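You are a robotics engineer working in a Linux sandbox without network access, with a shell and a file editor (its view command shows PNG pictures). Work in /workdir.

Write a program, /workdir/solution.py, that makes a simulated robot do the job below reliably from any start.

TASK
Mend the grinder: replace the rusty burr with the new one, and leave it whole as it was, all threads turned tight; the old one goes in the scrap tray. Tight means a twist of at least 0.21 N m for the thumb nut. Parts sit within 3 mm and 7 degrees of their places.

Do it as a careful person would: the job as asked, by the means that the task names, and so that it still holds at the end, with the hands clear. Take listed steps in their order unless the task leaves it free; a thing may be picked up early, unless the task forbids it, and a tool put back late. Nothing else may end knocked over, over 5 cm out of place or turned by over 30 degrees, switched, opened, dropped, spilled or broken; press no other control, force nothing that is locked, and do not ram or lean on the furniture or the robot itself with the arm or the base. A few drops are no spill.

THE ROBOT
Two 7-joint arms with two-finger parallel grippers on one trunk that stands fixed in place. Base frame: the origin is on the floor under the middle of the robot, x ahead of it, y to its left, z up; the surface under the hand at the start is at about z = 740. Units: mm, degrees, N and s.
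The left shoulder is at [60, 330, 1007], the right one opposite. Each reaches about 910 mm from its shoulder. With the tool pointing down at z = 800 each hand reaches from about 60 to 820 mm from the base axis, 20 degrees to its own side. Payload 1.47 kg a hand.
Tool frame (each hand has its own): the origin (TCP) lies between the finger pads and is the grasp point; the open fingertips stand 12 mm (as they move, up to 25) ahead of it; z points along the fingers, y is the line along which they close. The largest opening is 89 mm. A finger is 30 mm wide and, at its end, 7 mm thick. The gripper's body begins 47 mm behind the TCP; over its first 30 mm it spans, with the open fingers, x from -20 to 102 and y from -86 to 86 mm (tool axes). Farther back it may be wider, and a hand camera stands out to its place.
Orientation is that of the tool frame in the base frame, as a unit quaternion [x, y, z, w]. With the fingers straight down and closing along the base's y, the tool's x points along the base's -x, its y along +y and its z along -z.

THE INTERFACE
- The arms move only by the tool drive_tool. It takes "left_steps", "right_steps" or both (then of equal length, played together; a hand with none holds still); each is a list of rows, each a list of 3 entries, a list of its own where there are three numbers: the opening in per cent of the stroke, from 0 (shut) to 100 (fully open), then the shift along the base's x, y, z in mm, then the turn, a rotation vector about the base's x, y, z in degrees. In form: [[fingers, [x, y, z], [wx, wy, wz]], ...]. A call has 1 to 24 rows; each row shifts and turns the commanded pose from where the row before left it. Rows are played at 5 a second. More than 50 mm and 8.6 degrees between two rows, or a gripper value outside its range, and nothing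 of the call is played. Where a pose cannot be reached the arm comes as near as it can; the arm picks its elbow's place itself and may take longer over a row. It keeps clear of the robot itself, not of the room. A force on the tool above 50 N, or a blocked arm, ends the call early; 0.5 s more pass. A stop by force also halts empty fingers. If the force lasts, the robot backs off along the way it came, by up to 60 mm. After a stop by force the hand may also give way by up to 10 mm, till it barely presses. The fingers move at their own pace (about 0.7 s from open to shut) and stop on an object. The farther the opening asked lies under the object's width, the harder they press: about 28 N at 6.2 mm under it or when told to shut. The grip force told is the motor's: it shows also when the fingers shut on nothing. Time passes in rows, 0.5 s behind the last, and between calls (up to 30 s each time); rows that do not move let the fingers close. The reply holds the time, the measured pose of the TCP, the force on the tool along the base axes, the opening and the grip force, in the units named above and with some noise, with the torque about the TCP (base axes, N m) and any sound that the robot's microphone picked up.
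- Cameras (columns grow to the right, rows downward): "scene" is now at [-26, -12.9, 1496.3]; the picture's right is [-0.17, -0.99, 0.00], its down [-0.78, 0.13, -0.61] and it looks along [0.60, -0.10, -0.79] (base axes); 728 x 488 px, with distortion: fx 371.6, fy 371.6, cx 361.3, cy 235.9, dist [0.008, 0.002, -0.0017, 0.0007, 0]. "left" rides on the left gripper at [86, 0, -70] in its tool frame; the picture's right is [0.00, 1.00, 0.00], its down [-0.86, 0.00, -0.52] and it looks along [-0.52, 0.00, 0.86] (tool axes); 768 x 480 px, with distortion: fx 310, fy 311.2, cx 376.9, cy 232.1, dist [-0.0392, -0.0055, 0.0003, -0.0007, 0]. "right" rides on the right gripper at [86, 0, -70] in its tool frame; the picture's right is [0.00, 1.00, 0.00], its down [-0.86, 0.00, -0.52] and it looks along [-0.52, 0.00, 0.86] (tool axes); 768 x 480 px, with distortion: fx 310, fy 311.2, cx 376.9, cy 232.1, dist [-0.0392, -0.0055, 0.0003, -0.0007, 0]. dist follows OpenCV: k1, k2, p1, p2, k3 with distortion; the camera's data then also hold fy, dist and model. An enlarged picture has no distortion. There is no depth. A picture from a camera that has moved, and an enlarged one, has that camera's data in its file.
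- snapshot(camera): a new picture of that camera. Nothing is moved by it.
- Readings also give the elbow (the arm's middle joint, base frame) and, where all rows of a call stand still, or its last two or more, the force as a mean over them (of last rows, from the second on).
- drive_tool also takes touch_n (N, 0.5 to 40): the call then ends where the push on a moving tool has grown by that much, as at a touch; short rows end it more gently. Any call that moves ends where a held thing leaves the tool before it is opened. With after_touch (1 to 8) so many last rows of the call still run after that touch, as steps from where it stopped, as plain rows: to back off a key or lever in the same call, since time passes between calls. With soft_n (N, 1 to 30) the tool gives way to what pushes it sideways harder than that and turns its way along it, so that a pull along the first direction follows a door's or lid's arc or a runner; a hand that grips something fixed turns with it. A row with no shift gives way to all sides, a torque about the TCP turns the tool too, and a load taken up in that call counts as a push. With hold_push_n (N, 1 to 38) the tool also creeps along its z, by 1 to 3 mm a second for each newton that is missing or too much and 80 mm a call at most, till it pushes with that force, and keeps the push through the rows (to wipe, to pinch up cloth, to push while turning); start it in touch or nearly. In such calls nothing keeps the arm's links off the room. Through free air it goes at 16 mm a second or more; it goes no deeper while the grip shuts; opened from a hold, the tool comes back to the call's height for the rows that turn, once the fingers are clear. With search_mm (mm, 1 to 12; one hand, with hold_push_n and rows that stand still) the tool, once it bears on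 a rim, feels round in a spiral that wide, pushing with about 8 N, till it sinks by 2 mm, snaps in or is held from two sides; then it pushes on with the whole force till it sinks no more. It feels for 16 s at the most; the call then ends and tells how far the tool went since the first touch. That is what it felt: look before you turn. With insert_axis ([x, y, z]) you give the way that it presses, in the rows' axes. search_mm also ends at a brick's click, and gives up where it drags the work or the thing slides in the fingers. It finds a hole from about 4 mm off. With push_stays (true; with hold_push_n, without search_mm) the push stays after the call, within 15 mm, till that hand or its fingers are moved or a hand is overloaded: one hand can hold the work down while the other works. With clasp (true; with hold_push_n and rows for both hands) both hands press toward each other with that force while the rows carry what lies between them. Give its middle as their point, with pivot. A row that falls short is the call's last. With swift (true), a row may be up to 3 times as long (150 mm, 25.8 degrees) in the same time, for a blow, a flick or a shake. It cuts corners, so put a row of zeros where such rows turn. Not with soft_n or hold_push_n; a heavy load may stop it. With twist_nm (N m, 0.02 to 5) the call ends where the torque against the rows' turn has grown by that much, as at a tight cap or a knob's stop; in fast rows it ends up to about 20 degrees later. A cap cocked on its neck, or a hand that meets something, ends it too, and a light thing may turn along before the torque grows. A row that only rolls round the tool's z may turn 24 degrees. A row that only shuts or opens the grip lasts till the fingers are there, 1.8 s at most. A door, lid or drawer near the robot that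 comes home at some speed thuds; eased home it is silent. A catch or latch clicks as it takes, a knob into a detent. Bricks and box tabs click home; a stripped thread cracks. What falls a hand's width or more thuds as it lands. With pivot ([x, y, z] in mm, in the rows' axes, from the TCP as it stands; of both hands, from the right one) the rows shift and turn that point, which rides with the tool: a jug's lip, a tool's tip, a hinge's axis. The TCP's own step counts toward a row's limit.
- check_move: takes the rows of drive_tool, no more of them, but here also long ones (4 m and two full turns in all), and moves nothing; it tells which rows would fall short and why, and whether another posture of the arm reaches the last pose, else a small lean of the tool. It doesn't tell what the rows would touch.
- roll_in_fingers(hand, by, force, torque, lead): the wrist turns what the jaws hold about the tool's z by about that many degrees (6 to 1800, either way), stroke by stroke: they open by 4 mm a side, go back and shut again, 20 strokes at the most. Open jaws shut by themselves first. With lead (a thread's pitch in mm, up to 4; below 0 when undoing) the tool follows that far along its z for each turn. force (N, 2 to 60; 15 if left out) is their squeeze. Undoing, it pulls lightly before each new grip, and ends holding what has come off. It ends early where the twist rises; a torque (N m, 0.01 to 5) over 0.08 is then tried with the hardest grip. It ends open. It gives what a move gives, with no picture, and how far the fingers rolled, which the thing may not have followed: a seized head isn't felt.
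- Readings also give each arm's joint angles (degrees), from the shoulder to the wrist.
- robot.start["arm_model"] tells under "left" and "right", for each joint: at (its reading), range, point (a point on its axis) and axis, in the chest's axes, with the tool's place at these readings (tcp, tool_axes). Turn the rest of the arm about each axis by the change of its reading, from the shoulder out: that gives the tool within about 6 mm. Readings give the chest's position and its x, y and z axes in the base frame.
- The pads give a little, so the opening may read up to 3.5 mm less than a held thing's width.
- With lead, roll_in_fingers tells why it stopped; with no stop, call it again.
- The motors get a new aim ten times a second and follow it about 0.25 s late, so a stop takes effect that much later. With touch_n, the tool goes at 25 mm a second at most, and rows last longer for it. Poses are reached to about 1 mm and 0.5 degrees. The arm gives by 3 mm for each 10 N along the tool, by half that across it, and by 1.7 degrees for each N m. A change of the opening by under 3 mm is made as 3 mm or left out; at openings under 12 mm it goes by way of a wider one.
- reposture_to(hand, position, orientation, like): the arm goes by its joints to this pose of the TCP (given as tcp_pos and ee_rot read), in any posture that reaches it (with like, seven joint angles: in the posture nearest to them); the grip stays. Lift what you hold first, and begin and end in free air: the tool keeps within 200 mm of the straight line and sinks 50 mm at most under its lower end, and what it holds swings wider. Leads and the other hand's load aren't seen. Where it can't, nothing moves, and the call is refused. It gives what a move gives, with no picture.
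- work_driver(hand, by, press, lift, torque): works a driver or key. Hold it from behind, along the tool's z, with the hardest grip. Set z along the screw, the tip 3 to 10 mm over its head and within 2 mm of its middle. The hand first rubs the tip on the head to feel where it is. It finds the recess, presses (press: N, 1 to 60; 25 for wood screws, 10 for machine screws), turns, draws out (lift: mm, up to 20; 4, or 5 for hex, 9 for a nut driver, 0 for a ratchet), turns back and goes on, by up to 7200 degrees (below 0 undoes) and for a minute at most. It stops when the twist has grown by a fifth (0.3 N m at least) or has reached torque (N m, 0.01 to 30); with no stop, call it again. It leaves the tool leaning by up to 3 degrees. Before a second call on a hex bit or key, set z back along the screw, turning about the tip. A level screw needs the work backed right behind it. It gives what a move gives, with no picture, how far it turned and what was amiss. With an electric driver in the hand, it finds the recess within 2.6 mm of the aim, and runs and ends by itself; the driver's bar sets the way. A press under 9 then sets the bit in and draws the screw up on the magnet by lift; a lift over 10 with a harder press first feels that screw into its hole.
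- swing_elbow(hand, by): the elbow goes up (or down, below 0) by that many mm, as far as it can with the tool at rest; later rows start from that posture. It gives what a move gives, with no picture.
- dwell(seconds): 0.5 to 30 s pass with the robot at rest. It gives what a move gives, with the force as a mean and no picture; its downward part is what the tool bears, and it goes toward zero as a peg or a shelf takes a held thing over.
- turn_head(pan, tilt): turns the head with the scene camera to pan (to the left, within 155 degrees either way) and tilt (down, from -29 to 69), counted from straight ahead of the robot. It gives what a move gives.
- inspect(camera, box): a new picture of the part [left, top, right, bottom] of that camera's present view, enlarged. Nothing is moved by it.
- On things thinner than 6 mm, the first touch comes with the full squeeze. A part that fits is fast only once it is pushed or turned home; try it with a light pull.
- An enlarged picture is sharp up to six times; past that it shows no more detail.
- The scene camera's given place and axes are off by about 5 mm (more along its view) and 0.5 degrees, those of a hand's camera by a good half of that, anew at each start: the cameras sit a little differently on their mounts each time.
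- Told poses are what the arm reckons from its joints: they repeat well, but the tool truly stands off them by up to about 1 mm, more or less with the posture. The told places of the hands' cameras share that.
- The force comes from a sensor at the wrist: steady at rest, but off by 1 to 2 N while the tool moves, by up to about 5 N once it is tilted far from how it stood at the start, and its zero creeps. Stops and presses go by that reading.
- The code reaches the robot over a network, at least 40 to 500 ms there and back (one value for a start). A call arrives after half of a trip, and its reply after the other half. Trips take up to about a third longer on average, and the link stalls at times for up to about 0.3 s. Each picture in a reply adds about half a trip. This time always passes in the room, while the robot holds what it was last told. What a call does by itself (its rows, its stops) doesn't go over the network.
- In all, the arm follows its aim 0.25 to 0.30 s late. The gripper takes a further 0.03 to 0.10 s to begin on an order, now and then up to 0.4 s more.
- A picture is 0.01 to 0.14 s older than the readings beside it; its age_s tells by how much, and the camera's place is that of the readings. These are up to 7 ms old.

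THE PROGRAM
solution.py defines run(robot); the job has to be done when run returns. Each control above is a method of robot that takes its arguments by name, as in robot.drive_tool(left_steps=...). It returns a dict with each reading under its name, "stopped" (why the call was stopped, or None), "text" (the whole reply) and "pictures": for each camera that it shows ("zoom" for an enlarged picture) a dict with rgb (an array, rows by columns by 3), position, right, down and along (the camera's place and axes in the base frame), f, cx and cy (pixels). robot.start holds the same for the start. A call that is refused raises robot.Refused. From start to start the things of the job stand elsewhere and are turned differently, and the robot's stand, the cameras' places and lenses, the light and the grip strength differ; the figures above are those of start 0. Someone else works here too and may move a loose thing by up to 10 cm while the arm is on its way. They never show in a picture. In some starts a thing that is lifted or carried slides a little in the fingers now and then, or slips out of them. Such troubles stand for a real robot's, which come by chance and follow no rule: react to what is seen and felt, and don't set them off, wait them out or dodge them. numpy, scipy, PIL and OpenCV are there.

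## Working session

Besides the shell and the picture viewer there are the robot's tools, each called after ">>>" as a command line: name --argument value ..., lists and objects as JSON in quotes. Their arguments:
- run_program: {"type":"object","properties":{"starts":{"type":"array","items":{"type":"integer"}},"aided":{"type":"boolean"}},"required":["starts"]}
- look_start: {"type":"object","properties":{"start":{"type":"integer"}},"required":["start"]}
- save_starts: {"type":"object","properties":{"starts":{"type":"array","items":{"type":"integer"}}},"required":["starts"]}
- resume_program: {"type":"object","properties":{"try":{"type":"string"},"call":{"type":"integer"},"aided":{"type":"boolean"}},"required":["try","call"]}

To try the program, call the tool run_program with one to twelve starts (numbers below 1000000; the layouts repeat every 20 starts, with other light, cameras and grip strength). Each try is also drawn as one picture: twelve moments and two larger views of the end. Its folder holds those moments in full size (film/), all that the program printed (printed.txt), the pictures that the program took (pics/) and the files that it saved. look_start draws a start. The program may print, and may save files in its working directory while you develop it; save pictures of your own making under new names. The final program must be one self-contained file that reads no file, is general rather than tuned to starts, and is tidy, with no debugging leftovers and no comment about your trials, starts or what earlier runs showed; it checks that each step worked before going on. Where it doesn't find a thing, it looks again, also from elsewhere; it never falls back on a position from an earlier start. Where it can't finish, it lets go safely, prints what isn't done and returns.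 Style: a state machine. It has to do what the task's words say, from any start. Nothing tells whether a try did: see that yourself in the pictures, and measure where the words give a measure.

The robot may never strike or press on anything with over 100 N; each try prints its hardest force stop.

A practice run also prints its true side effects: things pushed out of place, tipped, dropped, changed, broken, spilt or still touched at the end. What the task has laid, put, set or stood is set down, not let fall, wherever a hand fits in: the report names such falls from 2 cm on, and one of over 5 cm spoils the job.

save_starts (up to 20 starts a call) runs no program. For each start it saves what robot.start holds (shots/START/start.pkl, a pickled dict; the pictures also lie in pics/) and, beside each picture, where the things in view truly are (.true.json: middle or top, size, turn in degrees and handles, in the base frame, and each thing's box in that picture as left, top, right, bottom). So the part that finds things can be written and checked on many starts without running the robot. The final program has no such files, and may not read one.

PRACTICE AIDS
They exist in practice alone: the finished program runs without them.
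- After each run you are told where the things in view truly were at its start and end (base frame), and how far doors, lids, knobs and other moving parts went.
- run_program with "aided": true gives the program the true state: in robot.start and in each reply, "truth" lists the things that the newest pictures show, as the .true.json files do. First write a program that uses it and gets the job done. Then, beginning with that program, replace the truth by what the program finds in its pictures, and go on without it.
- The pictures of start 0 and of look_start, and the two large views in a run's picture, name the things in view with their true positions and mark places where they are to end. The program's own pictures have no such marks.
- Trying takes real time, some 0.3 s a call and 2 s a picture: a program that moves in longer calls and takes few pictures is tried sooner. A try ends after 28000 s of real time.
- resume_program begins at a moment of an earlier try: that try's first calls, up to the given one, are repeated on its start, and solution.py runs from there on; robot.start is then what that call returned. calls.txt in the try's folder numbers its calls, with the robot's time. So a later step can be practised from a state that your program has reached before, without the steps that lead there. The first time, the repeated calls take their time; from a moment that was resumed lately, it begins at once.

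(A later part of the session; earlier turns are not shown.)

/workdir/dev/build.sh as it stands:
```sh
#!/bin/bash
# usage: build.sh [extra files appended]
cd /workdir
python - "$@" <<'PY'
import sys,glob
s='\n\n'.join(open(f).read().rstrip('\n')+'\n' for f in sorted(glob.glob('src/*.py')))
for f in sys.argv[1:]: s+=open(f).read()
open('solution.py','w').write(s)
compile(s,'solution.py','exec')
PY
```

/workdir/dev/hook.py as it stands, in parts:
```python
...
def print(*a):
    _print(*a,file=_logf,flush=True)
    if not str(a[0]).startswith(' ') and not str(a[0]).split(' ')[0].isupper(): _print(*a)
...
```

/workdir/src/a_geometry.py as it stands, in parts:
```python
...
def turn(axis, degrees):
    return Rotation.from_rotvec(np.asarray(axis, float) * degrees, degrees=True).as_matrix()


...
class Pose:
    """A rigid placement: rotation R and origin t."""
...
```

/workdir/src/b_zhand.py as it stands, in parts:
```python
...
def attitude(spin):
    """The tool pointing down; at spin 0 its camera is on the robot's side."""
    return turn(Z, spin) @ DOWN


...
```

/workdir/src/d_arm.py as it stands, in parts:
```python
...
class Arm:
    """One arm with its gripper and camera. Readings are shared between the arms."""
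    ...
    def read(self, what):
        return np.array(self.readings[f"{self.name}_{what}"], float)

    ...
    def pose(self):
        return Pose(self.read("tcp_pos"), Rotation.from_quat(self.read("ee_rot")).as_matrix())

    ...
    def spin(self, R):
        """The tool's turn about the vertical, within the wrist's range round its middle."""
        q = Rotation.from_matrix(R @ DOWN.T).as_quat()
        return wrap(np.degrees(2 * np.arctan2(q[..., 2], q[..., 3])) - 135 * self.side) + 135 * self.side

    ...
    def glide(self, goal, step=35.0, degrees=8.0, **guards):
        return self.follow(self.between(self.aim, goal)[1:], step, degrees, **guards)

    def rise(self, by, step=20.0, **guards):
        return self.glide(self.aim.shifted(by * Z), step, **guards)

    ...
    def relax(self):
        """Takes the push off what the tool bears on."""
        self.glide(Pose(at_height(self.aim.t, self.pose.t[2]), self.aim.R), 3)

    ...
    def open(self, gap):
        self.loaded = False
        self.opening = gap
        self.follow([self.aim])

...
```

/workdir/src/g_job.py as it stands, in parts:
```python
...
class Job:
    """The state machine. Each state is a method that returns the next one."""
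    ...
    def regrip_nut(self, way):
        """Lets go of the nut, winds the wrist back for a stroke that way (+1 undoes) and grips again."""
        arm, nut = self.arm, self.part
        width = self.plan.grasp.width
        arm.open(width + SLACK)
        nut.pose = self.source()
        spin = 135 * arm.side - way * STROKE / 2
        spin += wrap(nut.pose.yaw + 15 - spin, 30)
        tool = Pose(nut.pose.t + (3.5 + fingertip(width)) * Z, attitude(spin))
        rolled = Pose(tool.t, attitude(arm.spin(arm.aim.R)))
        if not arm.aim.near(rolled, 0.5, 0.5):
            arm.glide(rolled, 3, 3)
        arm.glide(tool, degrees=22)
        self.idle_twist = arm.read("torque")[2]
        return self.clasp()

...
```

View /workdir/runs/034_start104/film.png

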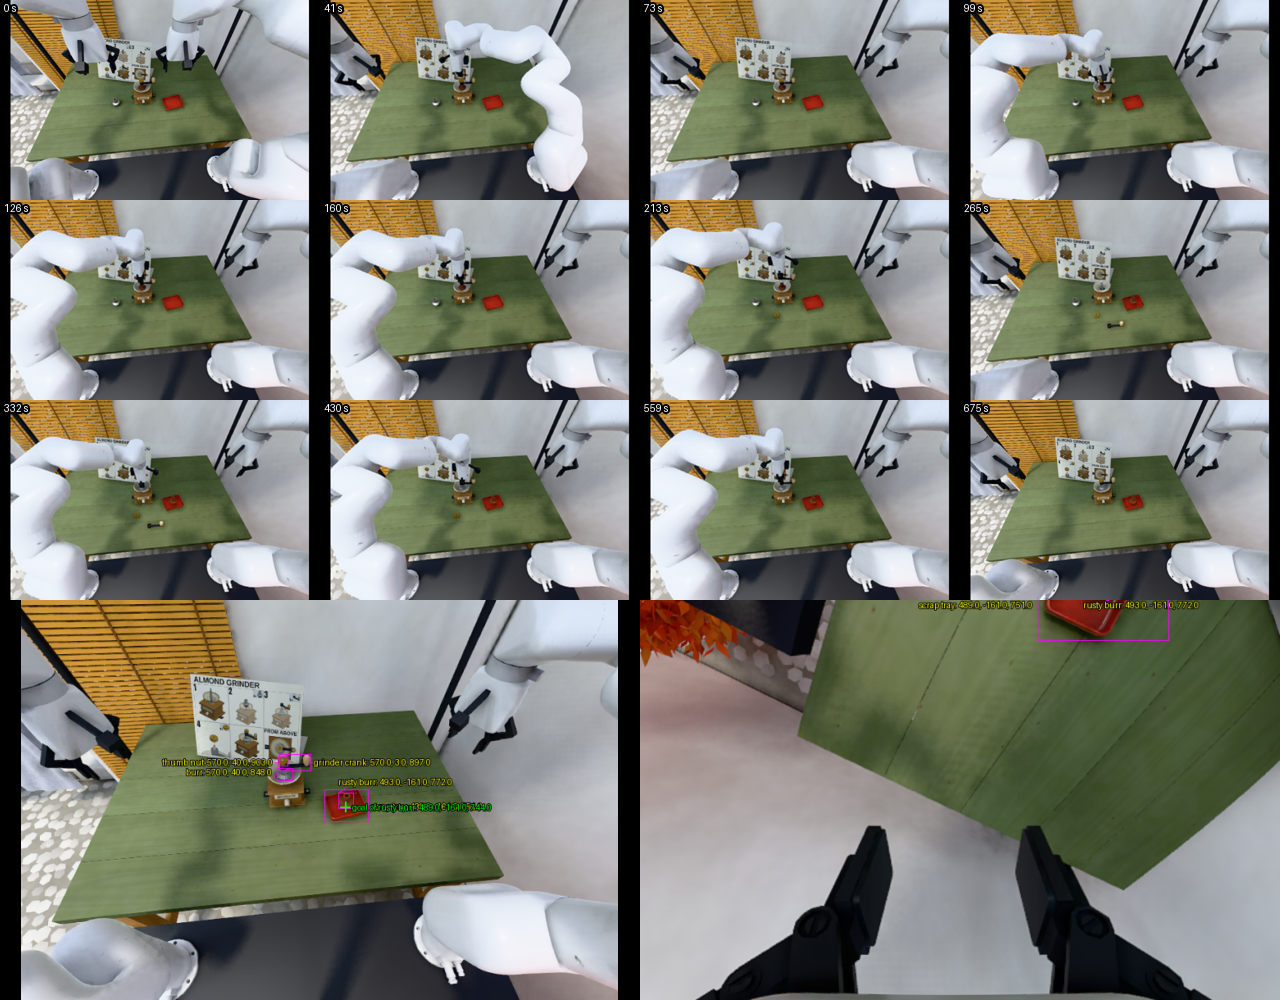

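```bash
cd /workdir; cp solution.py /tmp/solution_clean_v1.py; tail -8 runs/034_start106/calls.txt; tail -6 runs/034_start104/calls.txt
cat > dev/breakaway.py <<'PY'
import numpy as np
def run(robot):
    s = robot.start
    hand = min(("left", "right"), key=lambda h: s[f"{h}_tcp_pos"][2])
    k = f"{hand}_steps"
    zero = s[f"{hand}_torque"][2]
    r = robot.drive_tool(**{k: [[0, [0, 0, 0], [0, 0, 0]]]})
    print(hand, "gap", r[f"{hand}_finger_gap"], "zero", zero)
    out = []
    for i in range(26):
        r = robot.drive_tool(**{k: [[0, [0, 0, 0], [0, 0, 0.75]]] * 2})
        out.append(round(zero - r[f"{hand}_torque"][2], 3))
    print("undoing twist", out)
PY
cp dev/breakaway.py solution.py
```

```text
272 526.8 s drive_tool
273 527.9 s drive_tool
274 529.1 s drive_tool
275 530.3 s drive_tool
276 532.3 s drive_tool
277 533.7 s drive_tool
278 533.9 s inspect
279 540.1 s drive_tool
364 665.6 s drive_tool
365 666.8 s drive_tool
366 667.9 s drive_tool
367 669.2 s drive_tool
368 669.4 s inspect
369 675.1 s drive_tool
```

>>> resume_program --try "034_start106" --call 276

```text
start 106: the program ran to its end; ended at 565 s after 27 calls; force stops 0; side effects: am nut is still touched; picture: runs/035_start106/film.png
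truly, at the start (base frame, mm): burr middle [645.0, 174.0, 768.0], turned -82.0 degrees; grinder crank middle [570.0, 2.0, 897.0], turned -90.0 degrees; thumb nut middle [570.0, 40.0, 903.0], turned -90.0 degrees; rusty burr middle [570.0, 40.0, 848.0], turned -90.0 degrees; scrap top [475.0, -134.0, 744.0], turned -85.0 degrees; scrap tray middle [475.0, -134.0, 751.0], turned -85.0 degrees
truly, at the end (base frame, mm): burr middle [570.0, 40.0, 848.0], turned -90.0 degrees; grinder crank middle [570.0, 3.0, 897.0], turned -90.0 degrees; thumb nut middle [570.0, 40.0, 903.0], turned 31.0 degrees; rusty burr middle [481.0, -133.0, 772.0], turned -90.0 degrees; scrap top [475.0, -134.0, 744.0], turned -85.0 degrees; scrap tray middle [475.0, -134.0, 751.0], turned -85.0 degrees; leaflet middle [855.0, 202.0, 873.0], turned -87.0 degrees
left gap 29.2 zero 0.0
undoing twist [0.18, 0.28, 0.31, 0.28, 0.17, 0.17, 0.16, 0.16, 0.12, 0.1, 0.1, 0.12, 0.11, 0.09, 0.09, 0.1, 0.09, 0.08, 0.08, 0.04, 0.05, 0.02, 0.04, 0.04, 0.04, 0.02]
```

>>> resume_program --try "034_start104" --call 366

```text
start 104: the program ran to its end; ended at 699 s after 27 calls; force stops 0; side effects: am nut is still touched; picture: runs/036_start104/film.png
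truly, at the start (base frame, mm): burr middle [520.0, 228.0, 768.0], turned 56.0 degrees; grinder crank middle [570.0, 2.0, 897.0], turned -90.0 degrees; thumb nut middle [570.0, 40.0, 903.0], turned -90.0 degrees; rusty burr middle [570.0, 40.0, 848.0], turned -90.0 degrees; scrap top [489.0, -161.0, 744.0], turned -80.0 degrees; scrap tray middle [489.0, -161.0, 751.0], turned -80.0 degrees
truly, at the end (base frame, mm): burr middle [570.0, 40.0, 848.0], turned 90.0 degrees; grinder crank middle [570.0, 3.0, 897.0], turned -90.0 degrees; thumb nut middle [570.0, 40.0, 904.0], turned 167.0 degrees; rusty burr middle [493.0, -161.0, 772.0], turned -90.0 degrees; scrap top [489.0, -161.0, 744.0], turned -80.0 degrees; scrap tray middle [489.0, -161.0, 751.0], turned -80.0 degrees; leaflet middle [834.0, 169.0, 873.0], turned -105.0 degrees
left gap 29.3 zero -0.01
undoing twist [0.22, 0.27, 0.19, 0.19, 0.19, 0.18, 0.18, 0.18, 0.11, 0.1, 0.12, 0.11, 0.1, 0.08, 0.08, 0.07, 0.07, 0.07, 0.05, 0.05, 0.06, 0.05, 0.03, 0.03, 0.04, 0.04]
```

```bash
cd /workdir; dev/build.sh; cmp solution.py /tmp/solution_clean_v1.py && echo same
```

```text
same
```

>>> run_program --starts '[110,111,112,113,114,115,116,117,118,119]' --aided false

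```text
start 110: the program ran to its end; ended at 569 s after 298 calls; force stops 0; side effects: none; picture: runs/037_start110/film.png
truly, at the start (base frame, mm): burr middle [594.0, 90.0, 768.0], turned -133.0 degrees; grinder crank middle [570.0, -98.0, 897.0], turned -90.0 degrees; thumb nut middle [570.0, -60.0, 903.0], turned -90.0 degrees; rusty burr middle [570.0, -60.0, 848.0], turned -90.0 degrees; scrap top [498.0, -318.0, 744.0], turned -103.0 degrees
truly, at the end (base frame, mm): burr middle [570.0, -60.0, 848.0], turned -90.0 degrees; grinder crank middle [569.0, -97.0, 897.0], turned -91.0 degrees; thumb nut middle [570.0, -60.0, 903.0], turned 116.0 degrees; rusty burr middle [502.0, -317.0, 772.0], turned -90.0 degrees; scrap top [498.0, -318.0, 744.0], turned -103.0 degrees; scrap tray middle [498.0, -318.0, 751.0], turned -103.0 degrees
Trouble: row 1 steps farther than a row can; nothing moved
The grinder is mended.

start 111: the program ran to its end; ended at 552 s after 283 calls; force stops 0; side effects: none; picture: runs/037_start111/film.png
truly, at the start (base frame, mm): burr middle [528.0, 79.0, 768.0], turned -138.0 degrees; grinder crank middle [570.0, -98.0, 897.0], turned -90.0 degrees; thumb nut middle [570.0, -60.0, 903.0], turned -90.0 degrees; rusty burr middle [570.0, -60.0, 848.0], turned -90.0 degrees; scrap top [568.0, -288.0, 744.0], turned -106.0 degrees
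truly, at the end (base frame, mm): burr middle [570.0, -60.0, 848.0], turned 180.0 degrees; grinder crank middle [570.0, -97.0, 897.0], turned -90.0 degrees; thumb nut middle [570.0, -60.0, 903.0], turned 129.0 degrees; rusty burr middle [566.0, -289.0, 772.0], turned -90.0 degrees; scrap top [568.0, -288.0, 744.0], turned -106.0 degrees; scrap tray middle [568.0, -288.0, 751.0], turned -106.0 degrees
The grinder is mended.

start 112: the program ran to its end; ended at 457 s after 265 calls; force stops 0; side effects: none; picture: runs/037_start112/film.png
truly, at the start (base frame, mm): burr middle [379.0, 108.0, 768.0], turned 156.0 degrees; grinder crank middle [570.0, 2.0, 897.0], turned -90.0 degrees; thumb nut middle [570.0, 40.0, 903.0], turned -90.0 degrees; rusty burr middle [570.0, 40.0, 848.0], turned -90.0 degrees; scrap top [578.0, -198.0, 744.0], turned -88.0 degrees
truly, at the end (base frame, mm): burr middle [570.0, 40.0, 848.0], turned -180.0 degrees; grinder crank middle [570.0, 3.0, 897.0], turned -91.0 degrees; thumb nut middle [570.0, 40.0, 903.0], turned 129.0 degrees; rusty burr middle [581.0, -195.0, 772.0], turned -86.0 degrees; scrap top [578.0, -198.0, 744.0], turned -88.0 degrees; scrap tray middle [578.0, -198.0, 751.0], turned -88.0 degrees
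The grinder is mended.

start 113: the program ran to its end; ended at 542 s after 267 calls; force stops 0; side effects: none; picture: runs/037_start113/film.png
truly, at the start (base frame, mm): burr middle [563.0, 153.0, 768.0], turned 87.0 degrees; grinder crank middle [570.0, -98.0, 897.0], turned -90.0 degrees; thumb nut middle [570.0, -60.0, 903.0], turned -90.0 degrees; rusty burr middle [570.0, -60.0, 848.0], turned -90.0 degrees; scrap top [579.0, -238.0, 744.0], turned -105.0 degrees
truly, at the end (base frame, mm): burr middle [570.0, -60.0, 848.0], turned 90.0 degrees; grinder crank middle [570.0, -97.0, 897.0], turned -91.0 degrees; thumb nut middle [570.0, -60.0, 903.0], turned -111.0 degrees; rusty burr middle [576.0, -234.0, 772.0], turned -89.0 degrees; scrap top [579.0, -238.0, 744.0], turned -105.0 degrees; scrap tray middle [579.0, -238.0, 751.0], turned -105.0 degrees
The grinder is mended.

start 114: the program ran to its end; ended at 473 s after 259 calls; force stops 0; side effects: none; picture: runs/037_start114/film.png
truly, at the start (base frame, mm): burr middle [432.0, 88.0, 768.0], turned -158.0 degrees; grinder crank middle [570.0, -48.0, 897.0], turned -90.0 degrees; thumb nut middle [570.0, -10.0, 903.0], turned -90.0 degrees; rusty burr middle [570.0, -10.0, 848.0], turned -90.0 degrees; scrap top [657.0, -181.0, 744.0], turned -94.0 degrees
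truly, at the end (base frame, mm): burr middle [570.0, -10.0, 848.0], turned -180.0 degrees; grinder crank middle [570.0, -47.0, 897.0], turned -90.0 degrees; thumb nut middle [570.0, -10.0, 903.0], turned -124.0 degrees; rusty burr middle [660.0, -181.0, 772.0], turned -90.0 degrees; scrap top [657.0, -181.0, 744.0], turned -94.0 degrees
The grinder is mended.

start 115: the program ran to its end; ended at 468 s after 271 calls; force stops 0; side effects: none; picture: runs/037_start115/film.png
truly, at the start (base frame, mm): burr middle [422.0, 19.0, 768.0], turned -28.0 degrees; grinder crank middle [570.0, 2.0, 897.0], turned -90.0 degrees; thumb nut middle [570.0, 40.0, 903.0], turned -90.0 degrees; rusty burr middle [570.0, 40.0, 848.0], turned -90.0 degrees; scrap top [547.0, -199.0, 744.0], turned -123.0 degrees
truly, at the end (base frame, mm): burr middle [570.0, 40.0, 848.0], turned 0.0 degrees; grinder crank middle [570.0, 3.0, 897.0], turned -91.0 degrees; thumb nut middle [570.0, 40.0, 903.0], turned 129.0 degrees; rusty burr middle [551.0, -197.0, 772.0], turned -89.0 degrees; scrap top [547.0, -199.0, 744.0], turned -123.0 degrees; scrap tray middle [547.0, -199.0, 751.0], turned -123.0 degrees
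The grinder is mended.

start 116: the program ran to its end; ended at 542 s after 260 calls; force stops 0; side effects: none; picture: runs/037_start116/film.png
truly, at the start (base frame, mm): burr middle [540.0, 262.0, 768.0], turned 22.0 degrees; grinder crank middle [570.0, 2.0, 897.0], turned -90.0 degrees; thumb nut middle [570.0, 40.0, 903.0], turned -90.0 degrees; rusty burr middle [570.0, 40.0, 848.0], turned -90.0 degrees; scrap top [611.0, -158.0, 744.0], turned -53.0 degrees; scrap tray middle [611.0, -158.0, 751.0], turned -53.0 degrees
truly, at the end (base frame, mm): burr middle [570.0, 40.0, 848.0], turned 0.0 degrees; grinder crank middle [570.0, 3.0, 897.0], turned -90.0 degrees; thumb nut middle [570.0, 40.0, 903.0], turned 130.0 degrees; rusty burr middle [610.0, -162.0, 772.0], turned -90.0 degrees; scrap top [611.0, -158.0, 744.0], turned -53.0 degrees
The grinder is mended.

start 117: the program ran to its end; ended at 521 s after 260 calls; force stops 0; side effects: none; picture: runs/037_start117/film.png
truly, at the start (base frame, mm): burr middle [549.0, 224.0, 768.0], turned -89.0 degrees; grinder crank middle [570.0, 2.0, 897.0], turned -90.0 degrees; thumb nut middle [570.0, 40.0, 903.0], turned -90.0 degrees; rusty burr middle [570.0, 40.0, 848.0], turned -90.0 degrees; scrap top [632.0, -228.0, 744.0], turned -105.0 degrees
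truly, at the end (base frame, mm): burr middle [571.0, 40.0, 848.0], turned -90.0 degrees; grinder crank middle [570.0, 3.0, 897.0], turned -91.0 degrees; thumb nut middle [570.0, 40.0, 903.0], turned 127.0 degrees; rusty burr middle [635.0, -231.0, 772.0], turned -90.0 degrees; scrap top [632.0, -228.0, 744.0], turned -105.0 degrees
The grinder is mended.

start 118: the program ran to its end; ended at 475 s after 268 calls; force stops 0; side effects: none; picture: runs/037_start118/film.png
truly, at the start (base frame, mm): burr middle [621.0, 328.0, 768.0], turned 22.0 degrees; grinder crank middle [570.0, 52.0, 897.0], turned -90.0 degrees; thumb nut middle [570.0, 90.0, 903.0], turned -90.0 degrees; rusty burr middle [570.0, 90.0, 848.0], turned -90.0 degrees; scrap top [611.0, -84.0, 744.0], turned -86.0 degrees
truly, at the end (base frame, mm): burr middle [570.0, 90.0, 848.0], turned 0.0 degrees; grinder crank middle [570.0, 53.0, 897.0], turned -90.0 degrees; thumb nut middle [570.0, 90.0, 903.0], turned 130.0 degrees; rusty burr middle [615.0, -87.0, 772.0], turned -89.0 degrees; scrap top [611.0, -84.0, 744.0], turned -86.0 degrees
The grinder is mended.

start 119: the program ran to its end; ended at 479 s after 263 calls; force stops 0; side effects: none; picture: runs/037_start119/film.png
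truly, at the start (base frame, mm): burr middle [465.0, 49.0, 768.0], turned 6.0 degrees; grinder crank middle [570.0, -98.0, 897.0], turned -90.0 degrees; thumb nut middle [570.0, -60.0, 903.0], turned -90.0 degrees; rusty burr middle [570.0, -60.0, 848.0], turned -90.0 degrees; scrap top [501.0, -217.0, 744.0], turned -100.0 degrees; scrap tray middle [501.0, -217.0, 751.0], turned -100.0 degrees
truly, at the end (base frame, mm): burr middle [570.0, -60.0, 848.0], turned 0.0 degrees; grinder crank middle [570.0, -97.0, 897.0], turned -90.0 degrees; thumb nut middle [570.0, -60.0, 903.0], turned 127.0 degrees; rusty burr middle [500.0, -219.0, 772.0], turned -90.0 degrees; scrap top [501.0, -217.0, 744.0], turned -100.0 degrees; scrap tray middle [501.0, -217.0, 751.0], turned -100.0 degrees
The grinder is mended.
```

```bash
cd /workdir; cmp solution.py /tmp/solution_clean_v1.py && echo same; cat runs/037_start110/printed.txt; grep -vn "drive_tool$\|inspect$\|check_move$" runs/037_start110/calls.txt | head -30; awk '{printf "%s:%s:%s ", $1,$2,substr($4,1,2)}' runs/037_start110/calls.txt; echo; ls runs/037_start110/pics | head -80
```

```text
same
Trouble: row 1 steps farther than a row can; nothing moved
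The grinder is mended.
2:2 4.8 s reposture_to
4:4 9.2 s reposture_to
18:18 57.0 s reposture_to
31:31 84.7 s reposture_to
33:33 86.3 s reposture_to
38:38 96.3 s reposture_to
155:155 296.5 s reposture_to
187:187 343.5 s reposture_to
230:230 424.7 s reposture_to
1:3.5:dr 2:4.8:re 3:7.2:dr 4:9.2:re 5:9.4:in 6:9.8:in 7:29.0:dr 8:29.3:in 9:35.6:dr 10:35.9:in 11:39.2:dr 12:39.4:in 13:45.1:dr 14:46.1:dr 15:50.3:dr 16:51.4:dr 17:55.7:dr 18:57.0:re 19:61.0:dr 20:61.2:in 21:67.6:dr 22:67.8:in 23:71.1:dr 24:71.3:in 25:74.0:in 26:74.7:ch 27:76.7:dr 28:77.7:dr 29:77.9:in 30:83.5:dr 31:84.7:re 32:84.9:in 33:86.3:re 34:86.5:ch 35:90.0:dr 36:90.2:in 37:95.3:dr 38:96.3:re 39:96.5:ch 40:96.8:ch 41:100.0:dr 42:100.2:in 43:101.7:dr 44:104.5:dr 45:104.7:in 46:106.2:dr 47:107.2:dr 48:109.9:dr 49:111.2:dr 50:114.1:dr 51:116.1:dr 52:117.3:dr 53:118.3:dr 54:121.3:dr 55:122.7:dr 56:125.7:dr 57:127.7:dr 58:128.9:dr 59:129.9:dr 60:132.9:dr 61:134.1:dr 62:137.0:dr 63:138.9:dr 64:140.1:dr 65:141.1:dr 66:144.0:dr 67:145.4:dr 68:148.4:dr 69:150.4:dr 70:151.6:dr 71:152.6:dr 72:155.6:dr 73:156.8:dr 74:159.9:dr 75:161.7:dr 76:163.3:dr 77:164.3:dr 78:167.3:dr 79:168.7:dr 80:171.6:dr 81:173.5:dr 82:174.8:dr 83:175.7:dr 84:178.7:dr 85:179.9:dr 86:182.9:dr 87:184.6:dr 88:185.8:dr 89:186.8:dr 90:189.8:dr 91:191.2:dr 92:194.2:dr 93:196.0:dr 94:197.2:dr 95:198.2:dr 96:201.2:dr 97:202.6:dr 98:205.6:dr 99:207.4:dr 100:208.6:dr 101:209.6:dr 102:212.6:dr 103:214.0:dr 104:217.0:dr 105:219.5:dr 106:221.6:dr 107:221.8:in 108:222.6:ch 109:226.0:dr 110:227.8:dr 111:230.0:dr 112:231.0:dr 113:232.2:dr 114:233.6:dr 115:233.8:in 116:234.7:ch 117:235.0:ch 118:236.0:dr 119:239.2:dr 120:239.4:in 121:242.8:dr 122:243.0:in 123:245.3:dr 124:248.3:dr 125:248.5:in 126:249.3:ch 127:253.1:dr 128:254.9:dr 129:257.4:dr 130:258.3:dr 131:259.5:dr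 132:260.9:dr 133:261.2:in 134:262.2:ch 135:262.4:ch 136:264.0:dr 137:266.8:dr 138:267.8:dr 139:268.0:in 140:271.3:dr 141:271.5:in 142:273.4:dr 143:278.4:dr 144:278.6:in 145:279.4:ch 146:283.4:dr 147:283.7:in 148:286.0:dr 149:288.2:dr 150:289.2:dr 151:290.4:dr 152:291.8:dr 153:292.3:in 154:295.3:dr 155:296.5:re 156:296.8:ch 157:297.0:ch 158:301.2:dr 159:301.5:in 160:303.1:dr 161:303.4:in 162:303.9:ch 163:306.3:dr 164:306.6:in 165:308.0:ch 166:308.2:ch 167:309.6:dr 168:309.8:in 169:313.1:dr 170:313.3:in 171:314.7:dr 172:315.9:dr 173:317.9:dr 174:318.1:in 175:318.8:ch 176:322.4:dr 177:322.7:in 178:324.2:dr 179:325.5:dr 180:331.1:dr 181:333.7:dr 182:334.7:dr 183:335.9:dr 184:337.4:dr 185:337.7:in 186:342.2:dr 187:343.5:re 188:343.7:ch 189:344.0:ch 190:348.0:dr 191:349.0:dr 192:349.2:in 193:352.4:dr 194:352.6:in 195:354.0:dr 196:355.4:dr 197:357.4:dr 198:357.6:in 199:358.3:ch 200:362.1:dr 201:362.3:in 202:363.8:dr 203:367.0:dr 204:370.6:dr 205:371.6:dr 206:372.9:dr 207:374.3:dr 208:374.5:in 209:375.6:ch 210:375.9:ch 211:378.1:dr 212:379.2:dr 213:379.5:in 214:382.7:dr 215:382.9:in 216:385.4:dr 217:387.5:dr 218:387.7:in 219:388.5:ch 220:391.8:dr 221:392.0:in 222:393.6:dr 223:395.8:dr 224:414.6:dr 225:415.6:dr 226:417.2:dr 227:418.2:dr 228:420.2:dr 229:423.5:dr 230:424.7:re 231:425.1:ch 232:425.3:ch 233:428.5:dr 234:428.8:in 235:430.2:dr 236:433.0:dr 237:433.3:in 238:434.8:dr 239:436.0:dr 240:437.6:dr 241:438.7:dr 242:444.7:dr 243:445.9:dr 244:448.9:dr 245:450.1:dr 246:455.7:dr 247:457.4:dr 248:460.4:dr 249:461.6:dr 250:468.0:dr 251:469.2:dr 252:470.2:dr 253:473.2:dr 254:475.0:dr 255:480.1:dr 256:481.3:dr 257:484.3:dr 258:485.7:dr 259:491.3:dr 260:492.5:dr 261:495.5:dr 262:496.9:dr 263:501.7:dr 264:502.9:dr 265:503.9:dr 266:507.0:dr 267:508.1:dr 268:514.9:dr 269:516.5:dr 270:519.5:dr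 271:521.3:dr 272:526.1:dr 273:527.7:dr 274:530.7:dr 275:532.0:dr 276:539.1:dr 277:540.3:dr 278:543.3:dr 279:544.7:dr 280:546.0:dr 281:547.2:dr 282:548.2:dr 283:549.1:dr 284:550.4:dr 285:551.6:dr 286:552.8:dr 287:554.0:dr 288:555.2:dr 289:556.4:dr 290:557.7:dr 291:558.9:dr 292:560.2:dr 293:561.4:dr 294:563.0:dr 295:564.4:dr 296:564.6:in 297:568.5:dr 
000_left.json
000_left.png
000_right.json
000_right.png
000_scene.json
000_scene.png
006_zoom.json
006_zoom.png
007_zoom.json
007_zoom.png
010_zoom.json
010_zoom.png
013_zoom.json
013_zoom.png
015_zoom.json
015_zoom.png
027_zoom.json
027_zoom.png
030_zoom.json
030_zoom.png
032_zoom.json
032_zoom.png
033_zoom.json
033_zoom.png
038_zoom.json
038_zoom.png
042_zoom.json
042_zoom.png
047_zoom.json
047_zoom.png
054_zoom.json
054_zoom.png
058_zoom.json
058_zoom.png
133_zoom.json
133_zoom.png
142_zoom.json
142_zoom.png
147_zoom.json
147_zoom.png
150_zoom.json
150_zoom.png
153_zoom.json
153_zoom.png
162_zoom.json
162_zoom.png
168_zoom.json
168_zoom.png
171_zoom.json
171_zoom.png
174_zoom.json
174_zoom.png
177_zoom.json
177_zoom.png
184_zoom.json
184_zoom.png
191_zoom.json
191_zoom.png
193_zoom.json
193_zoom.png
196_zoom.json
196_zoom.png
200_zoom.json
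200_zoom.png
202_zoom.json
202_zoom.png
207_zoom.json
207_zoom.png
210_zoom.json
210_zoom.png
219_zoom.json
219_zoom.png
226_zoom.json
226_zoom.png
229_zoom.json
229_zoom.png
233_zoom.json
233_zoom.png
236_zoom.json
236_zoom.png
```

View /workdir/runs/037_start110/film.png

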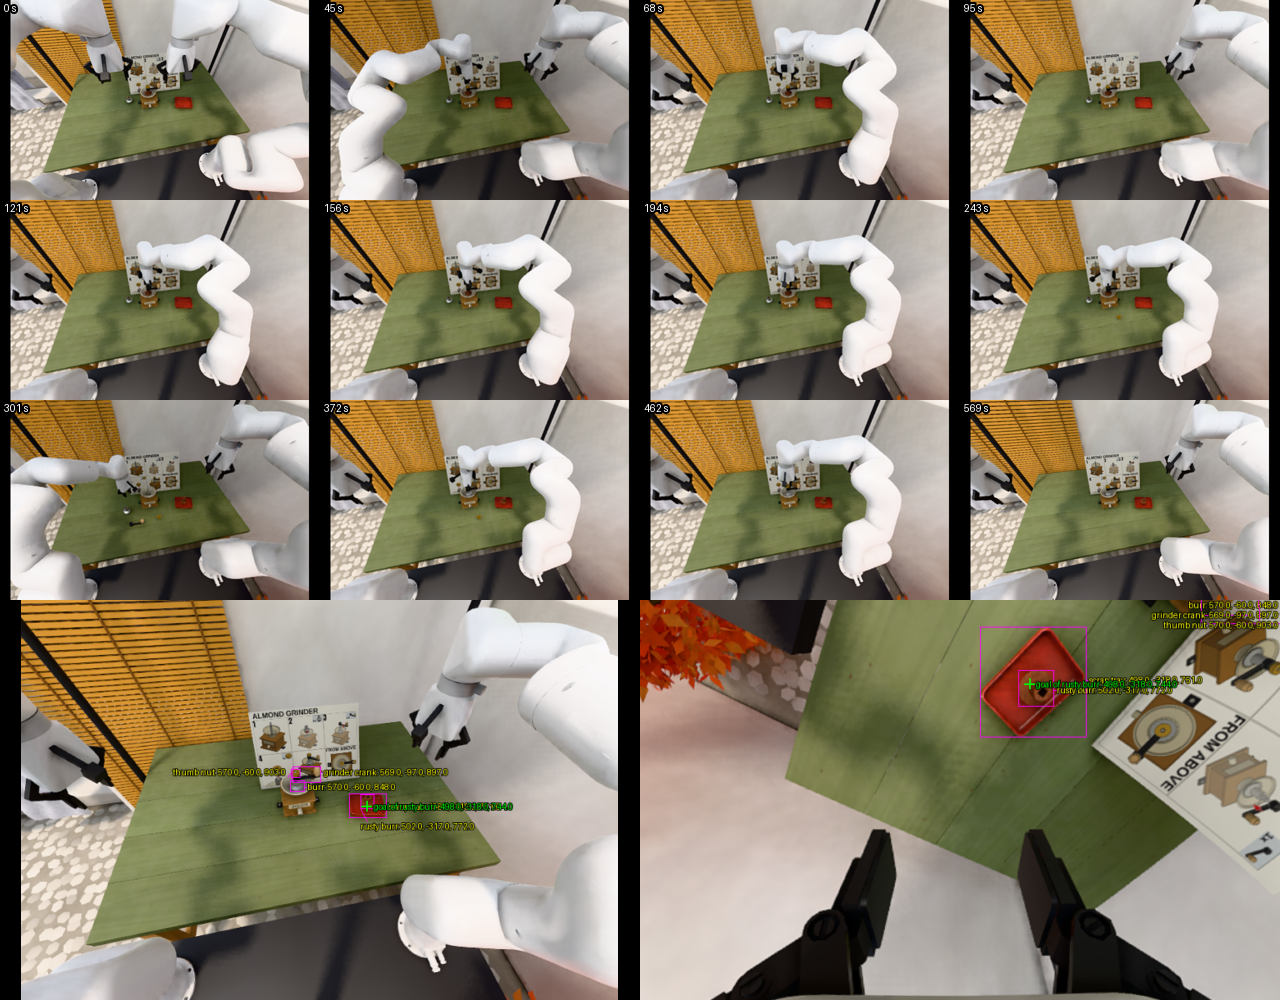

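```bash
cd /workdir; cat > dev/probe110.py <<'PY'


def run(robot):
    job = Job.__new__(Job)
    readings = dict(robot.start)
    print(robot.start["text"][:900])
    arm = Arm.__new__(Arm)
    arm.robot, arm.readings, arm.name, arm.side = robot, readings, "right", -1
    arm.shoulder = np.array([60.0, -330, 1007])
    arm.aim, arm.opening, arm.loaded = arm.pose, 0.0, True
    def show(what):
        print(what, "pose", arm.pose.t.round(1), round(180 - arm.pose.tilt, 2), round(float(arm.spin(arm.pose.R)), 1),
              "aim", arm.aim.t.round(1), round(180 - arm.aim.tilt, 2), "F", arm.read("ft_force"), "gap", arm.gap)
    show("after search")
    arm.relax(); show("relaxed")
    arm.open(45); show("opened")
    t = arm.pose.t.copy()
    rolled = Pose(t, attitude(arm.spin(arm.aim.R)))
    arm.glide(rolled, 3, 3); show("rolled")
    arm.rise(40); show("risen")
    # how far from a pure roll may a long row be?
    for tilt, shift in ((0, 0), (0, 1), (0, 3), (0.5, 0), (1, 0), (2, 0), (3, 0), (5, 0), (8, 0)):
        w = 20 * (turn(X, tilt) @ arm.aim.axis)
        try:
            robot.drive_tool(right_steps=[[50, [shift, 0, 0], w.tolist()], [50, [-shift, 0, 0], (-w).tolist()]])
            print("axis off", tilt, "shift", shift, "ok")
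        except robot.Refused as e:
            print("axis off", tilt, "shift", shift, e)
PY
dev/build.sh dev/probe110.py
```

```text
(no output)
```

>>> resume_program --try "037_start110" --call 224

```text
start 110: the program ran to its end; ended at 429 s after 13 calls; force stops 0; side effects: none; picture: runs/038_start110/film.png
truly, at the start (base frame, mm): burr middle [594.0, 90.0, 768.0], turned -133.0 degrees; grinder crank middle [570.0, -98.0, 897.0], turned -90.0 degrees; thumb nut middle [570.0, -60.0, 903.0], turned -90.0 degrees; rusty burr middle [570.0, -60.0, 848.0], turned -90.0 degrees; scrap top [498.0, -318.0, 744.0], turned -103.0 degrees
truly, at the end (base frame, mm): burr middle [570.0, -60.0, 848.0], turned -90.0 degrees; grinder crank middle [570.0, -98.0, 896.0], turned -90.0 degrees; thumb nut middle [570.0, -60.0, 911.0], turned 151.0 degrees; rusty burr middle [502.0, -317.0, 772.0], turned -90.0 degrees; scrap top [498.0, -318.0, 744.0], turned -103.0 degrees; leaflet middle [756.0, -132.0, 873.0], turned -91.0 degrees; scrap tray middle [498.0, -318.0, 751.0], turned -103.0 degrees
time: 414.6
left_tcp_pos: [410.1, 399.2, 1100.3]
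left_ee_rot: [-0.501, 0.866, 0.002, 0.0]
left_ft_force: [-0.1, 0.7, -0.5]
left_mean force: [-0.09, 0.53, -0.51]
left_torque: [-0.1, -0.01, 0.0]
left_finger_gap: 60.5
left_grip_force: 0.0
left_joint angles: [-1.6, -23.2, -7.4, 117.6, -3.1, 85.6, -128.0]
left_elbow: [-8.1, 334.9, 1297.0]
right_tcp_pos: [569.7, -59.4, 932.2]
right_ee_rot: [0.604, 0.797, -0.003, 0.007]
right_ft_force: [0.3, -8.7, 4.7]
right_mean force: [-0.3, -0.33, 3.07]
right_torque: [0.01, -0.08, 0.01]
right_finger_gap: 28.9
right_grip_force: 27.9
right_joint angles: [6.9, 24.2, 25.9, 93.4, -12.3, 65.1, -69.7]
right_elbow: [219.0, -288.1, 1254.8]
right joints allow a turn about the tool's z of: [260.0, -130.0]
the right tool went since the first touch: [0.3, 0.7, 0.1]
chest position: [-0.2, -0.2, 1006.9]
chest axes: [[1.0, 0.0, 0.0001], [0.0, 1.0, 0.0002], [-0.0001, -0.0002
after search pose [569.7 -59.4 932.2] 0.87 -74.3 aim [569.7 -59.4 932.2] 0.87 F [ 0.3 -8.7  4.7] gap 28.9
relaxed pose [569.7 -59.4 932.2] 0.87 -74.3 aim [569.7 -59.4 932.2] 0.87 F [ 0.2 -8.7  4.6] gap 28.9
opened pose [569.6 -59.6 932.2] 0.87 -74.3 aim [569.7 -59.4 932.2] 0.87 F [-0.6 -0.7 -0.4] gap 45.2
rolled pose [567.6 -53.4 929.9] 0.58 -73.7 aim [567.6 -53.4 929.9] 0.58 F [-0.2 -0.1 -0.2] gap 45.2
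risen pose [567.6 -53.1 969.9] 0.58 -73.7 aim [567.6 -53.4 969.9] 0.58 F [-0.2 -0.2 -0.1] gap 45.2
axis off 0 shift 0 ok
axis off 0 shift 1 ok
axis off 0 shift 3 row 1 steps farther than a row can; nothing moved
axis off 0.5 shift 0 ok
axis off 1 shift 0 ok
axis off 2 shift 0 ok
axis off 3 shift 0 ok
axis off 5 shift 0 ok
axis off 8 shift 0 ok
```

```bash
cd /workdir; python - <<'PY'
p='src/g_job.py'; s=open(p).read()
old='        arm.glide(tool, degrees=22)\n'
assert s.count(old)==1
open(p,'w').write(s.replace(old,'        arm.glide(tool, 1, 22)  # rows may roll this far only if they hardly shift\n'))
PY
dev/build.sh; diff /tmp/solution_clean_v1.py solution.py; cp solution.py /tmp/solution_clean_v2.py
```

```text
1671c1671
<         arm.glide(tool, degrees=22)
---
>         arm.glide(tool, 1, 22)  # rows may roll this far only if they hardly shift
```

>>> run_program --starts '[1210,1231,1252,1273,1294,1315,1336,1357,1378,1399,1400,1421]' --aided false

```text
start 1210: the program ran to its end; ended at 485 s after 266 calls; force stops 0; side effects: none; picture: runs/039_start1210/film.png
truly, at the start (base frame, mm): burr middle [594.0, 90.0, 768.0], turned -133.0 degrees; grinder crank middle [570.0, -98.0, 897.0], turned -90.0 degrees; thumb nut middle [570.0, -60.0, 903.0], turned -90.0 degrees; rusty burr middle [570.0, -60.0, 848.0], turned -90.0 degrees; scrap top [498.0, -318.0, 744.0], turned -103.0 degrees; scrap tray middle [498.0, -318.0, 751.0], turned -103.0 degrees
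truly, at the end (base frame, mm): burr middle [570.0, -60.0, 848.0], turned -90.0 degrees; grinder crank middle [569.0, -97.0, 897.0], turned -91.0 degrees; thumb nut middle [570.0, -60.0, 903.0], turned 130.0 degrees; rusty burr middle [499.0, -317.0, 772.0], turned -90.0 degrees; scrap top [498.0, -318.0, 744.0], turned -103.0 degrees; scrap tray middle [498.0, -318.0, 751.0], turned -103.0 degrees
The grinder is mended.

start 1231: the program ran to its end; ended at 477 s after 276 calls; force stops 0; side effects: none; picture: runs/039_start1231/film.png
truly, at the start (base frame, mm): burr middle [528.0, 78.0, 768.0], turned -138.0 degrees; grinder crank middle [570.0, -98.0, 897.0], turned -90.0 degrees; thumb nut middle [570.0, -60.0, 903.0], turned -90.0 degrees; rusty burr middle [570.0, -60.0, 848.0], turned -90.0 degrees; scrap top [568.0, -288.0, 744.0], turned -106.0 degrees; scrap tray middle [568.0, -288.0, 751.0], turned -106.0 degrees
truly, at the end (base frame, mm): burr middle [570.0, -60.0, 848.0], turned -180.0 degrees; grinder crank middle [570.0, -97.0, 897.0], turned -91.0 degrees; thumb nut middle [570.0, -60.0, 903.0], turned -114.0 degrees; rusty burr middle [568.0, -288.0, 772.0], turned -90.0 degrees; scrap top [568.0, -288.0, 744.0], turned -106.0 degrees; scrap tray middle [568.0, -288.0, 751.0], turned -106.0 degrees
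The grinder is mended.

start 1252: the program ran to its end; ended at 488 s after 267 calls; force stops 0; side effects: none; picture: runs/039_start1252/film.png
truly, at the start (base frame, mm): burr middle [379.0, 108.0, 768.0], turned 156.0 degrees; grinder crank middle [570.0, 2.0, 897.0], turned -90.0 degrees; thumb nut middle [570.0, 40.0, 903.0], turned -90.0 degrees; rusty burr middle [570.0, 40.0, 848.0], turned -90.0 degrees; scrap top [578.0, -198.0, 744.0], turned -88.0 degrees
truly, at the end (base frame, mm): burr middle [570.0, 40.0, 848.0], turned 180.0 degrees; grinder crank middle [570.0, 3.0, 897.0], turned -90.0 degrees; thumb nut middle [570.0, 40.0, 903.0], turned 8.0 degrees; rusty burr middle [579.0, -200.0, 772.0], turned -90.0 degrees; scrap top [578.0, -198.0, 744.0], turned -88.0 degrees; scrap tray middle [578.0, -198.0, 751.0], turned -88.0 degrees
The grinder is mended.

start 1273: the program ran to its end; ended at 490 s after 267 calls; force stops 0; side effects: none; picture: runs/039_start1273/film.png
truly, at the start (base frame, mm): burr middle [563.0, 153.0, 768.0], turned 87.0 degrees; grinder crank middle [570.0, -98.0, 897.0], turned -90.0 degrees; thumb nut middle [570.0, -60.0, 903.0], turned -90.0 degrees; rusty burr middle [570.0, -60.0, 848.0], turned -90.0 degrees; scrap top [579.0, -238.0, 744.0], turned -105.0 degrees
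truly, at the end (base frame, mm): burr middle [570.0, -60.0, 848.0], turned 90.0 degrees; grinder crank middle [570.0, -97.0, 897.0], turned -91.0 degrees; thumb nut middle [570.0, -60.0, 903.0], turned 100.0 degrees; rusty burr middle [580.0, -237.0, 772.0], turned -90.0 degrees; scrap top [579.0, -238.0, 744.0], turned -105.0 degrees; scrap tray middle [579.0, -238.0, 751.0], turned -105.0 degrees
The grinder is mended.

start 1294: the program ran to its end; ended at 440 s after 257 calls; force stops 0; side effects: none; picture: runs/039_start1294/film.png
truly, at the start (base frame, mm): burr middle [432.0, 88.0, 768.0], turned -158.0 degrees; grinder crank middle [570.0, -48.0, 897.0], turned -90.0 degrees; thumb nut middle [570.0, -10.0, 903.0], turned -90.0 degrees; rusty burr middle [570.0, -10.0, 848.0], turned -90.0 degrees; scrap top [657.0, -181.0, 744.0], turned -94.0 degrees
truly, at the end (base frame, mm): burr middle [570.0, -10.0, 848.0], turned 180.0 degrees; grinder crank middle [570.0, -47.0, 897.0], turned -91.0 degrees; thumb nut middle [570.0, -10.0, 903.0], turned -112.0 degrees; rusty burr middle [657.0, -181.0, 772.0], turned -91.0 degrees; scrap top [657.0, -181.0, 744.0], turned -94.0 degrees
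The grinder is mended.

start 1315: the program ran to its end; ended at 468 s after 262 calls; force stops 0; side effects: none; picture: runs/039_start1315/film.png
truly, at the start (base frame, mm): burr middle [422.0, 19.0, 768.0], turned -28.0 degrees; grinder crank middle [570.0, 2.0, 897.0], turned -90.0 degrees; thumb nut middle [570.0, 40.0, 903.0], turned -90.0 degrees; rusty burr middle [570.0, 40.0, 848.0], turned -90.0 degrees; scrap top [547.0, -199.0, 744.0], turned -123.0 degrees; scrap tray middle [547.0, -199.0, 751.0], turned -123.0 degrees
truly, at the end (base frame, mm): burr middle [570.0, 40.0, 848.0], turned 1.0 degrees; grinder crank middle [570.0, 3.0, 897.0], turned -91.0 degrees; thumb nut middle [570.0, 40.0, 903.0], turned 129.0 degrees; rusty burr middle [553.0, -198.0, 772.0], turned -90.0 degrees; scrap top [547.0, -199.0, 744.0], turned -123.0 degrees; scrap tray middle [547.0, -199.0, 751.0], turned -123.0 degrees
The grinder is mended.

start 1336: the program ran to its end; ended at 535 s after 293 calls; force stops 0; side effects: none; picture: runs/039_start1336/film.png
truly, at the start (base frame, mm): burr middle [540.0, 262.0, 768.0], turned 22.0 degrees; grinder crank middle [570.0, 2.0, 897.0], turned -90.0 degrees; thumb nut middle [570.0, 40.0, 903.0], turned -90.0 degrees; rusty burr middle [570.0, 40.0, 848.0], turned -90.0 degrees; scrap top [610.0, -158.0, 744.0], turned -53.0 degrees; scrap tray middle [610.0, -158.0, 751.0], turned -53.0 degrees
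truly, at the end (base frame, mm): burr middle [570.0, 39.0, 848.0], turned 0.0 degrees; grinder crank middle [570.0, 3.0, 897.0], turned -90.0 degrees; thumb nut middle [570.0, 40.0, 903.0], turned 9.0 degrees; rusty burr middle [616.0, -159.0, 772.0], turned -90.0 degrees; scrap top [610.0, -158.0, 744.0], turned -53.0 degrees
The new burr slipped out of the fingers.
The grinder is mended.

start 1357: the program ran to its end; ended at 570 s after 271 calls; force stops 0; side effects: none; picture: runs/039_start1357/film.png
truly, at the start (base frame, mm): burr middle [549.0, 224.0, 768.0], turned -89.0 degrees; grinder crank middle [570.0, 2.0, 897.0], turned -90.0 degrees; thumb nut middle [570.0, 40.0, 903.0], turned -90.0 degrees; rusty burr middle [570.0, 40.0, 848.0], turned -90.0 degrees; scrap top [632.0, -228.0, 744.0], turned -105.0 degrees
truly, at the end (base frame, mm): burr middle [570.0, 40.0, 848.0], turned -90.0 degrees; grinder crank middle [570.0, 3.0, 897.0], turned -91.0 degrees; thumb nut middle [570.0, 40.0, 903.0], turned 10.0 degrees; rusty burr middle [630.0, -226.0, 772.0], turned -89.0 degrees; scrap top [632.0, -228.0, 744.0], turned -105.0 degrees
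The grinder is mended.

start 1378: the program ran to its end; ended at 491 s after 265 calls; force stops 0; side effects: none; picture: runs/039_start1378/film.png
truly, at the start (base frame, mm): burr middle [621.0, 328.0, 768.0], turned 22.0 degrees; grinder crank middle [570.0, 52.0, 897.0], turned -90.0 degrees; thumb nut middle [570.0, 90.0, 903.0], turned -90.0 degrees; rusty burr middle [570.0, 90.0, 848.0], turned -90.0 degrees; scrap top [611.0, -84.0, 744.0], turned -86.0 degrees
truly, at the end (base frame, mm): burr middle [570.0, 90.0, 848.0], turned 0.0 degrees; grinder crank middle [570.0, 53.0, 897.0], turned -91.0 degrees; thumb nut middle [570.0, 90.0, 903.0], turned 129.0 degrees; rusty burr middle [610.0, -79.0, 772.0], turned -90.0 degrees; scrap top [611.0, -84.0, 744.0], turned -86.0 degrees
The grinder is mended.

start 1399: the program ran to its end; ended at 476 s after 258 calls; force stops 0; side effects: none; picture: runs/039_start1399/film.png
truly, at the start (base frame, mm): burr middle [465.0, 49.0, 768.0], turned 6.0 degrees; grinder crank middle [570.0, -98.0, 897.0], turned -90.0 degrees; thumb nut middle [570.0, -60.0, 903.0], turned -90.0 degrees; rusty burr middle [570.0, -60.0, 848.0], turned -90.0 degrees; scrap top [501.0, -217.0, 744.0], turned -100.0 degrees
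truly, at the end (base frame, mm): burr middle [570.0, -60.0, 848.0], turned 0.0 degrees; grinder crank middle [570.0, -97.0, 897.0], turned -91.0 degrees; thumb nut middle [570.0, -60.0, 903.0], turned 129.0 degrees; rusty burr middle [505.0, -216.0, 772.0], turned -90.0 degrees; scrap top [501.0, -217.0, 744.0], turned -100.0 degrees; scrap tray middle [501.0, -217.0, 751.0], turned -100.0 degrees
The grinder is mended.

start 1400: the program ran to its end; ended at 484 s after 259 calls; force stops 0; side effects: none; picture: runs/039_start1400/film.png
truly, at the start (base frame, mm): burr middle [603.0, 192.0, 768.0], turned -52.0 degrees; grinder crank middle [570.0, 2.0, 897.0], turned -90.0 degrees; thumb nut middle [570.0, 40.0, 903.0], turned -90.0 degrees; rusty burr middle [570.0, 40.0, 848.0], turned -90.0 degrees; scrap top [465.0, -223.0, 744.0], turned -60.0 degrees
truly, at the end (base frame, mm): burr middle [570.0, 40.0, 848.0], turned 0.0 degrees; grinder crank middle [570.0, 3.0, 897.0], turned -91.0 degrees; thumb nut middle [570.0, 40.0, 903.0], turned 127.0 degrees; rusty burr middle [469.0, -223.0, 772.0], turned -90.0 degrees; scrap top [465.0, -223.0, 744.0], turned -60.0 degrees; scrap tray middle [465.0, -223.0, 751.0], turned -60.0 degrees
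The grinder is mended.

start 1421: the program ran to its end; ended at 496 s after 277 calls; force stops 0; side effects: none; picture: runs/039_start1421/film.png
truly, at the start (base frame, mm): burr middle [671.0, -85.0, 768.0], turned 172.0 degrees; grinder crank middle [570.0, 2.0, 897.0], turned -90.0 degrees; thumb nut middle [570.0, 40.0, 903.0], turned -90.0 degrees; rusty burr middle [570.0, 40.0, 848.0], turned -90.0 degrees; scrap top [543.0, -192.0, 744.0], turned -61.0 degrees; scrap tray middle [543.0, -192.0, 751.0], turned -61.0 degrees
truly, at the end (base frame, mm): burr middle [570.0, 40.0, 848.0], turned 180.0 degrees; grinder crank middle [570.0, 3.0, 897.0], turned -91.0 degrees; thumb nut middle [570.0, 40.0, 903.0], turned 128.0 degrees; rusty burr middle [543.0, -192.0, 772.0], turned -90.0 degrees; scrap top [543.0, -192.0, 744.0], turned -61.0 degrees; scrap tray middle [543.0, -192.0, 751.0], turned -61.0 degrees
The grinder is mended.
```

```bash
cd /workdir; tail -7 runs/039_start1273/calls.txt; sed -i 's/0, 0, 0.75\]\]\] \* 2/0, 0, 0.4]]] * 2/' dev/breakaway.py; cp dev/breakaway.py solution.py
```

```text
261 480.5 s drive_tool
262 481.6 s drive_tool
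263 482.8 s drive_tool
264 484.7 s drive_tool
265 486.1 s drive_tool
266 486.3 s inspect
267 489.9 s drive_tool
```

>>> resume_program --try "039_start1273" --call 264

```text
start 1273: the program ran to its end; ended at 516 s after 27 calls; force stops 0; side effects: am nut is still touched; picture: runs/040_start1273/film.png
truly, at the start (base frame, mm): burr middle [563.0, 153.0, 768.0], turned 87.0 degrees; grinder crank middle [570.0, -98.0, 897.0], turned -90.0 degrees; thumb nut middle [570.0, -60.0, 903.0], turned -90.0 degrees; rusty burr middle [570.0, -60.0, 848.0], turned -90.0 degrees; scrap top [579.0, -238.0, 744.0], turned -105.0 degrees
truly, at the end (base frame, mm): burr middle [570.0, -60.0, 848.0], turned 90.0 degrees; grinder crank middle [570.0, -97.0, 897.0], turned -91.0 degrees; thumb nut middle [570.0, -60.0, 903.0], turned 117.0 degrees; rusty burr middle [580.0, -237.0, 772.0], turned -90.0 degrees; scrap top [579.0, -238.0, 744.0], turned -105.0 degrees; scrap tray middle [579.0, -238.0, 751.0], turned -105.0 degrees; leaflet middle [819.0, -69.0, 873.0], turned -104.0 degrees
right gap 29.2 zero 0.01
undoing twist [0.0, 0.21, 0.2, 0.26, 0.23, 0.24, 0.25, 0.21, 0.2, 0.19, 0.19, 0.23, 0.12, 0.17, 0.14, 0.07, 0.15, 0.13, 0.1, 0.1, 0.11, 0.1, 0.1, 0.1, 0.07, 0.07]
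```

```bash
cd /workdir; dev/build.sh; cmp solution.py /tmp/solution_clean_v2.py && echo restored
```

```text
restored
```

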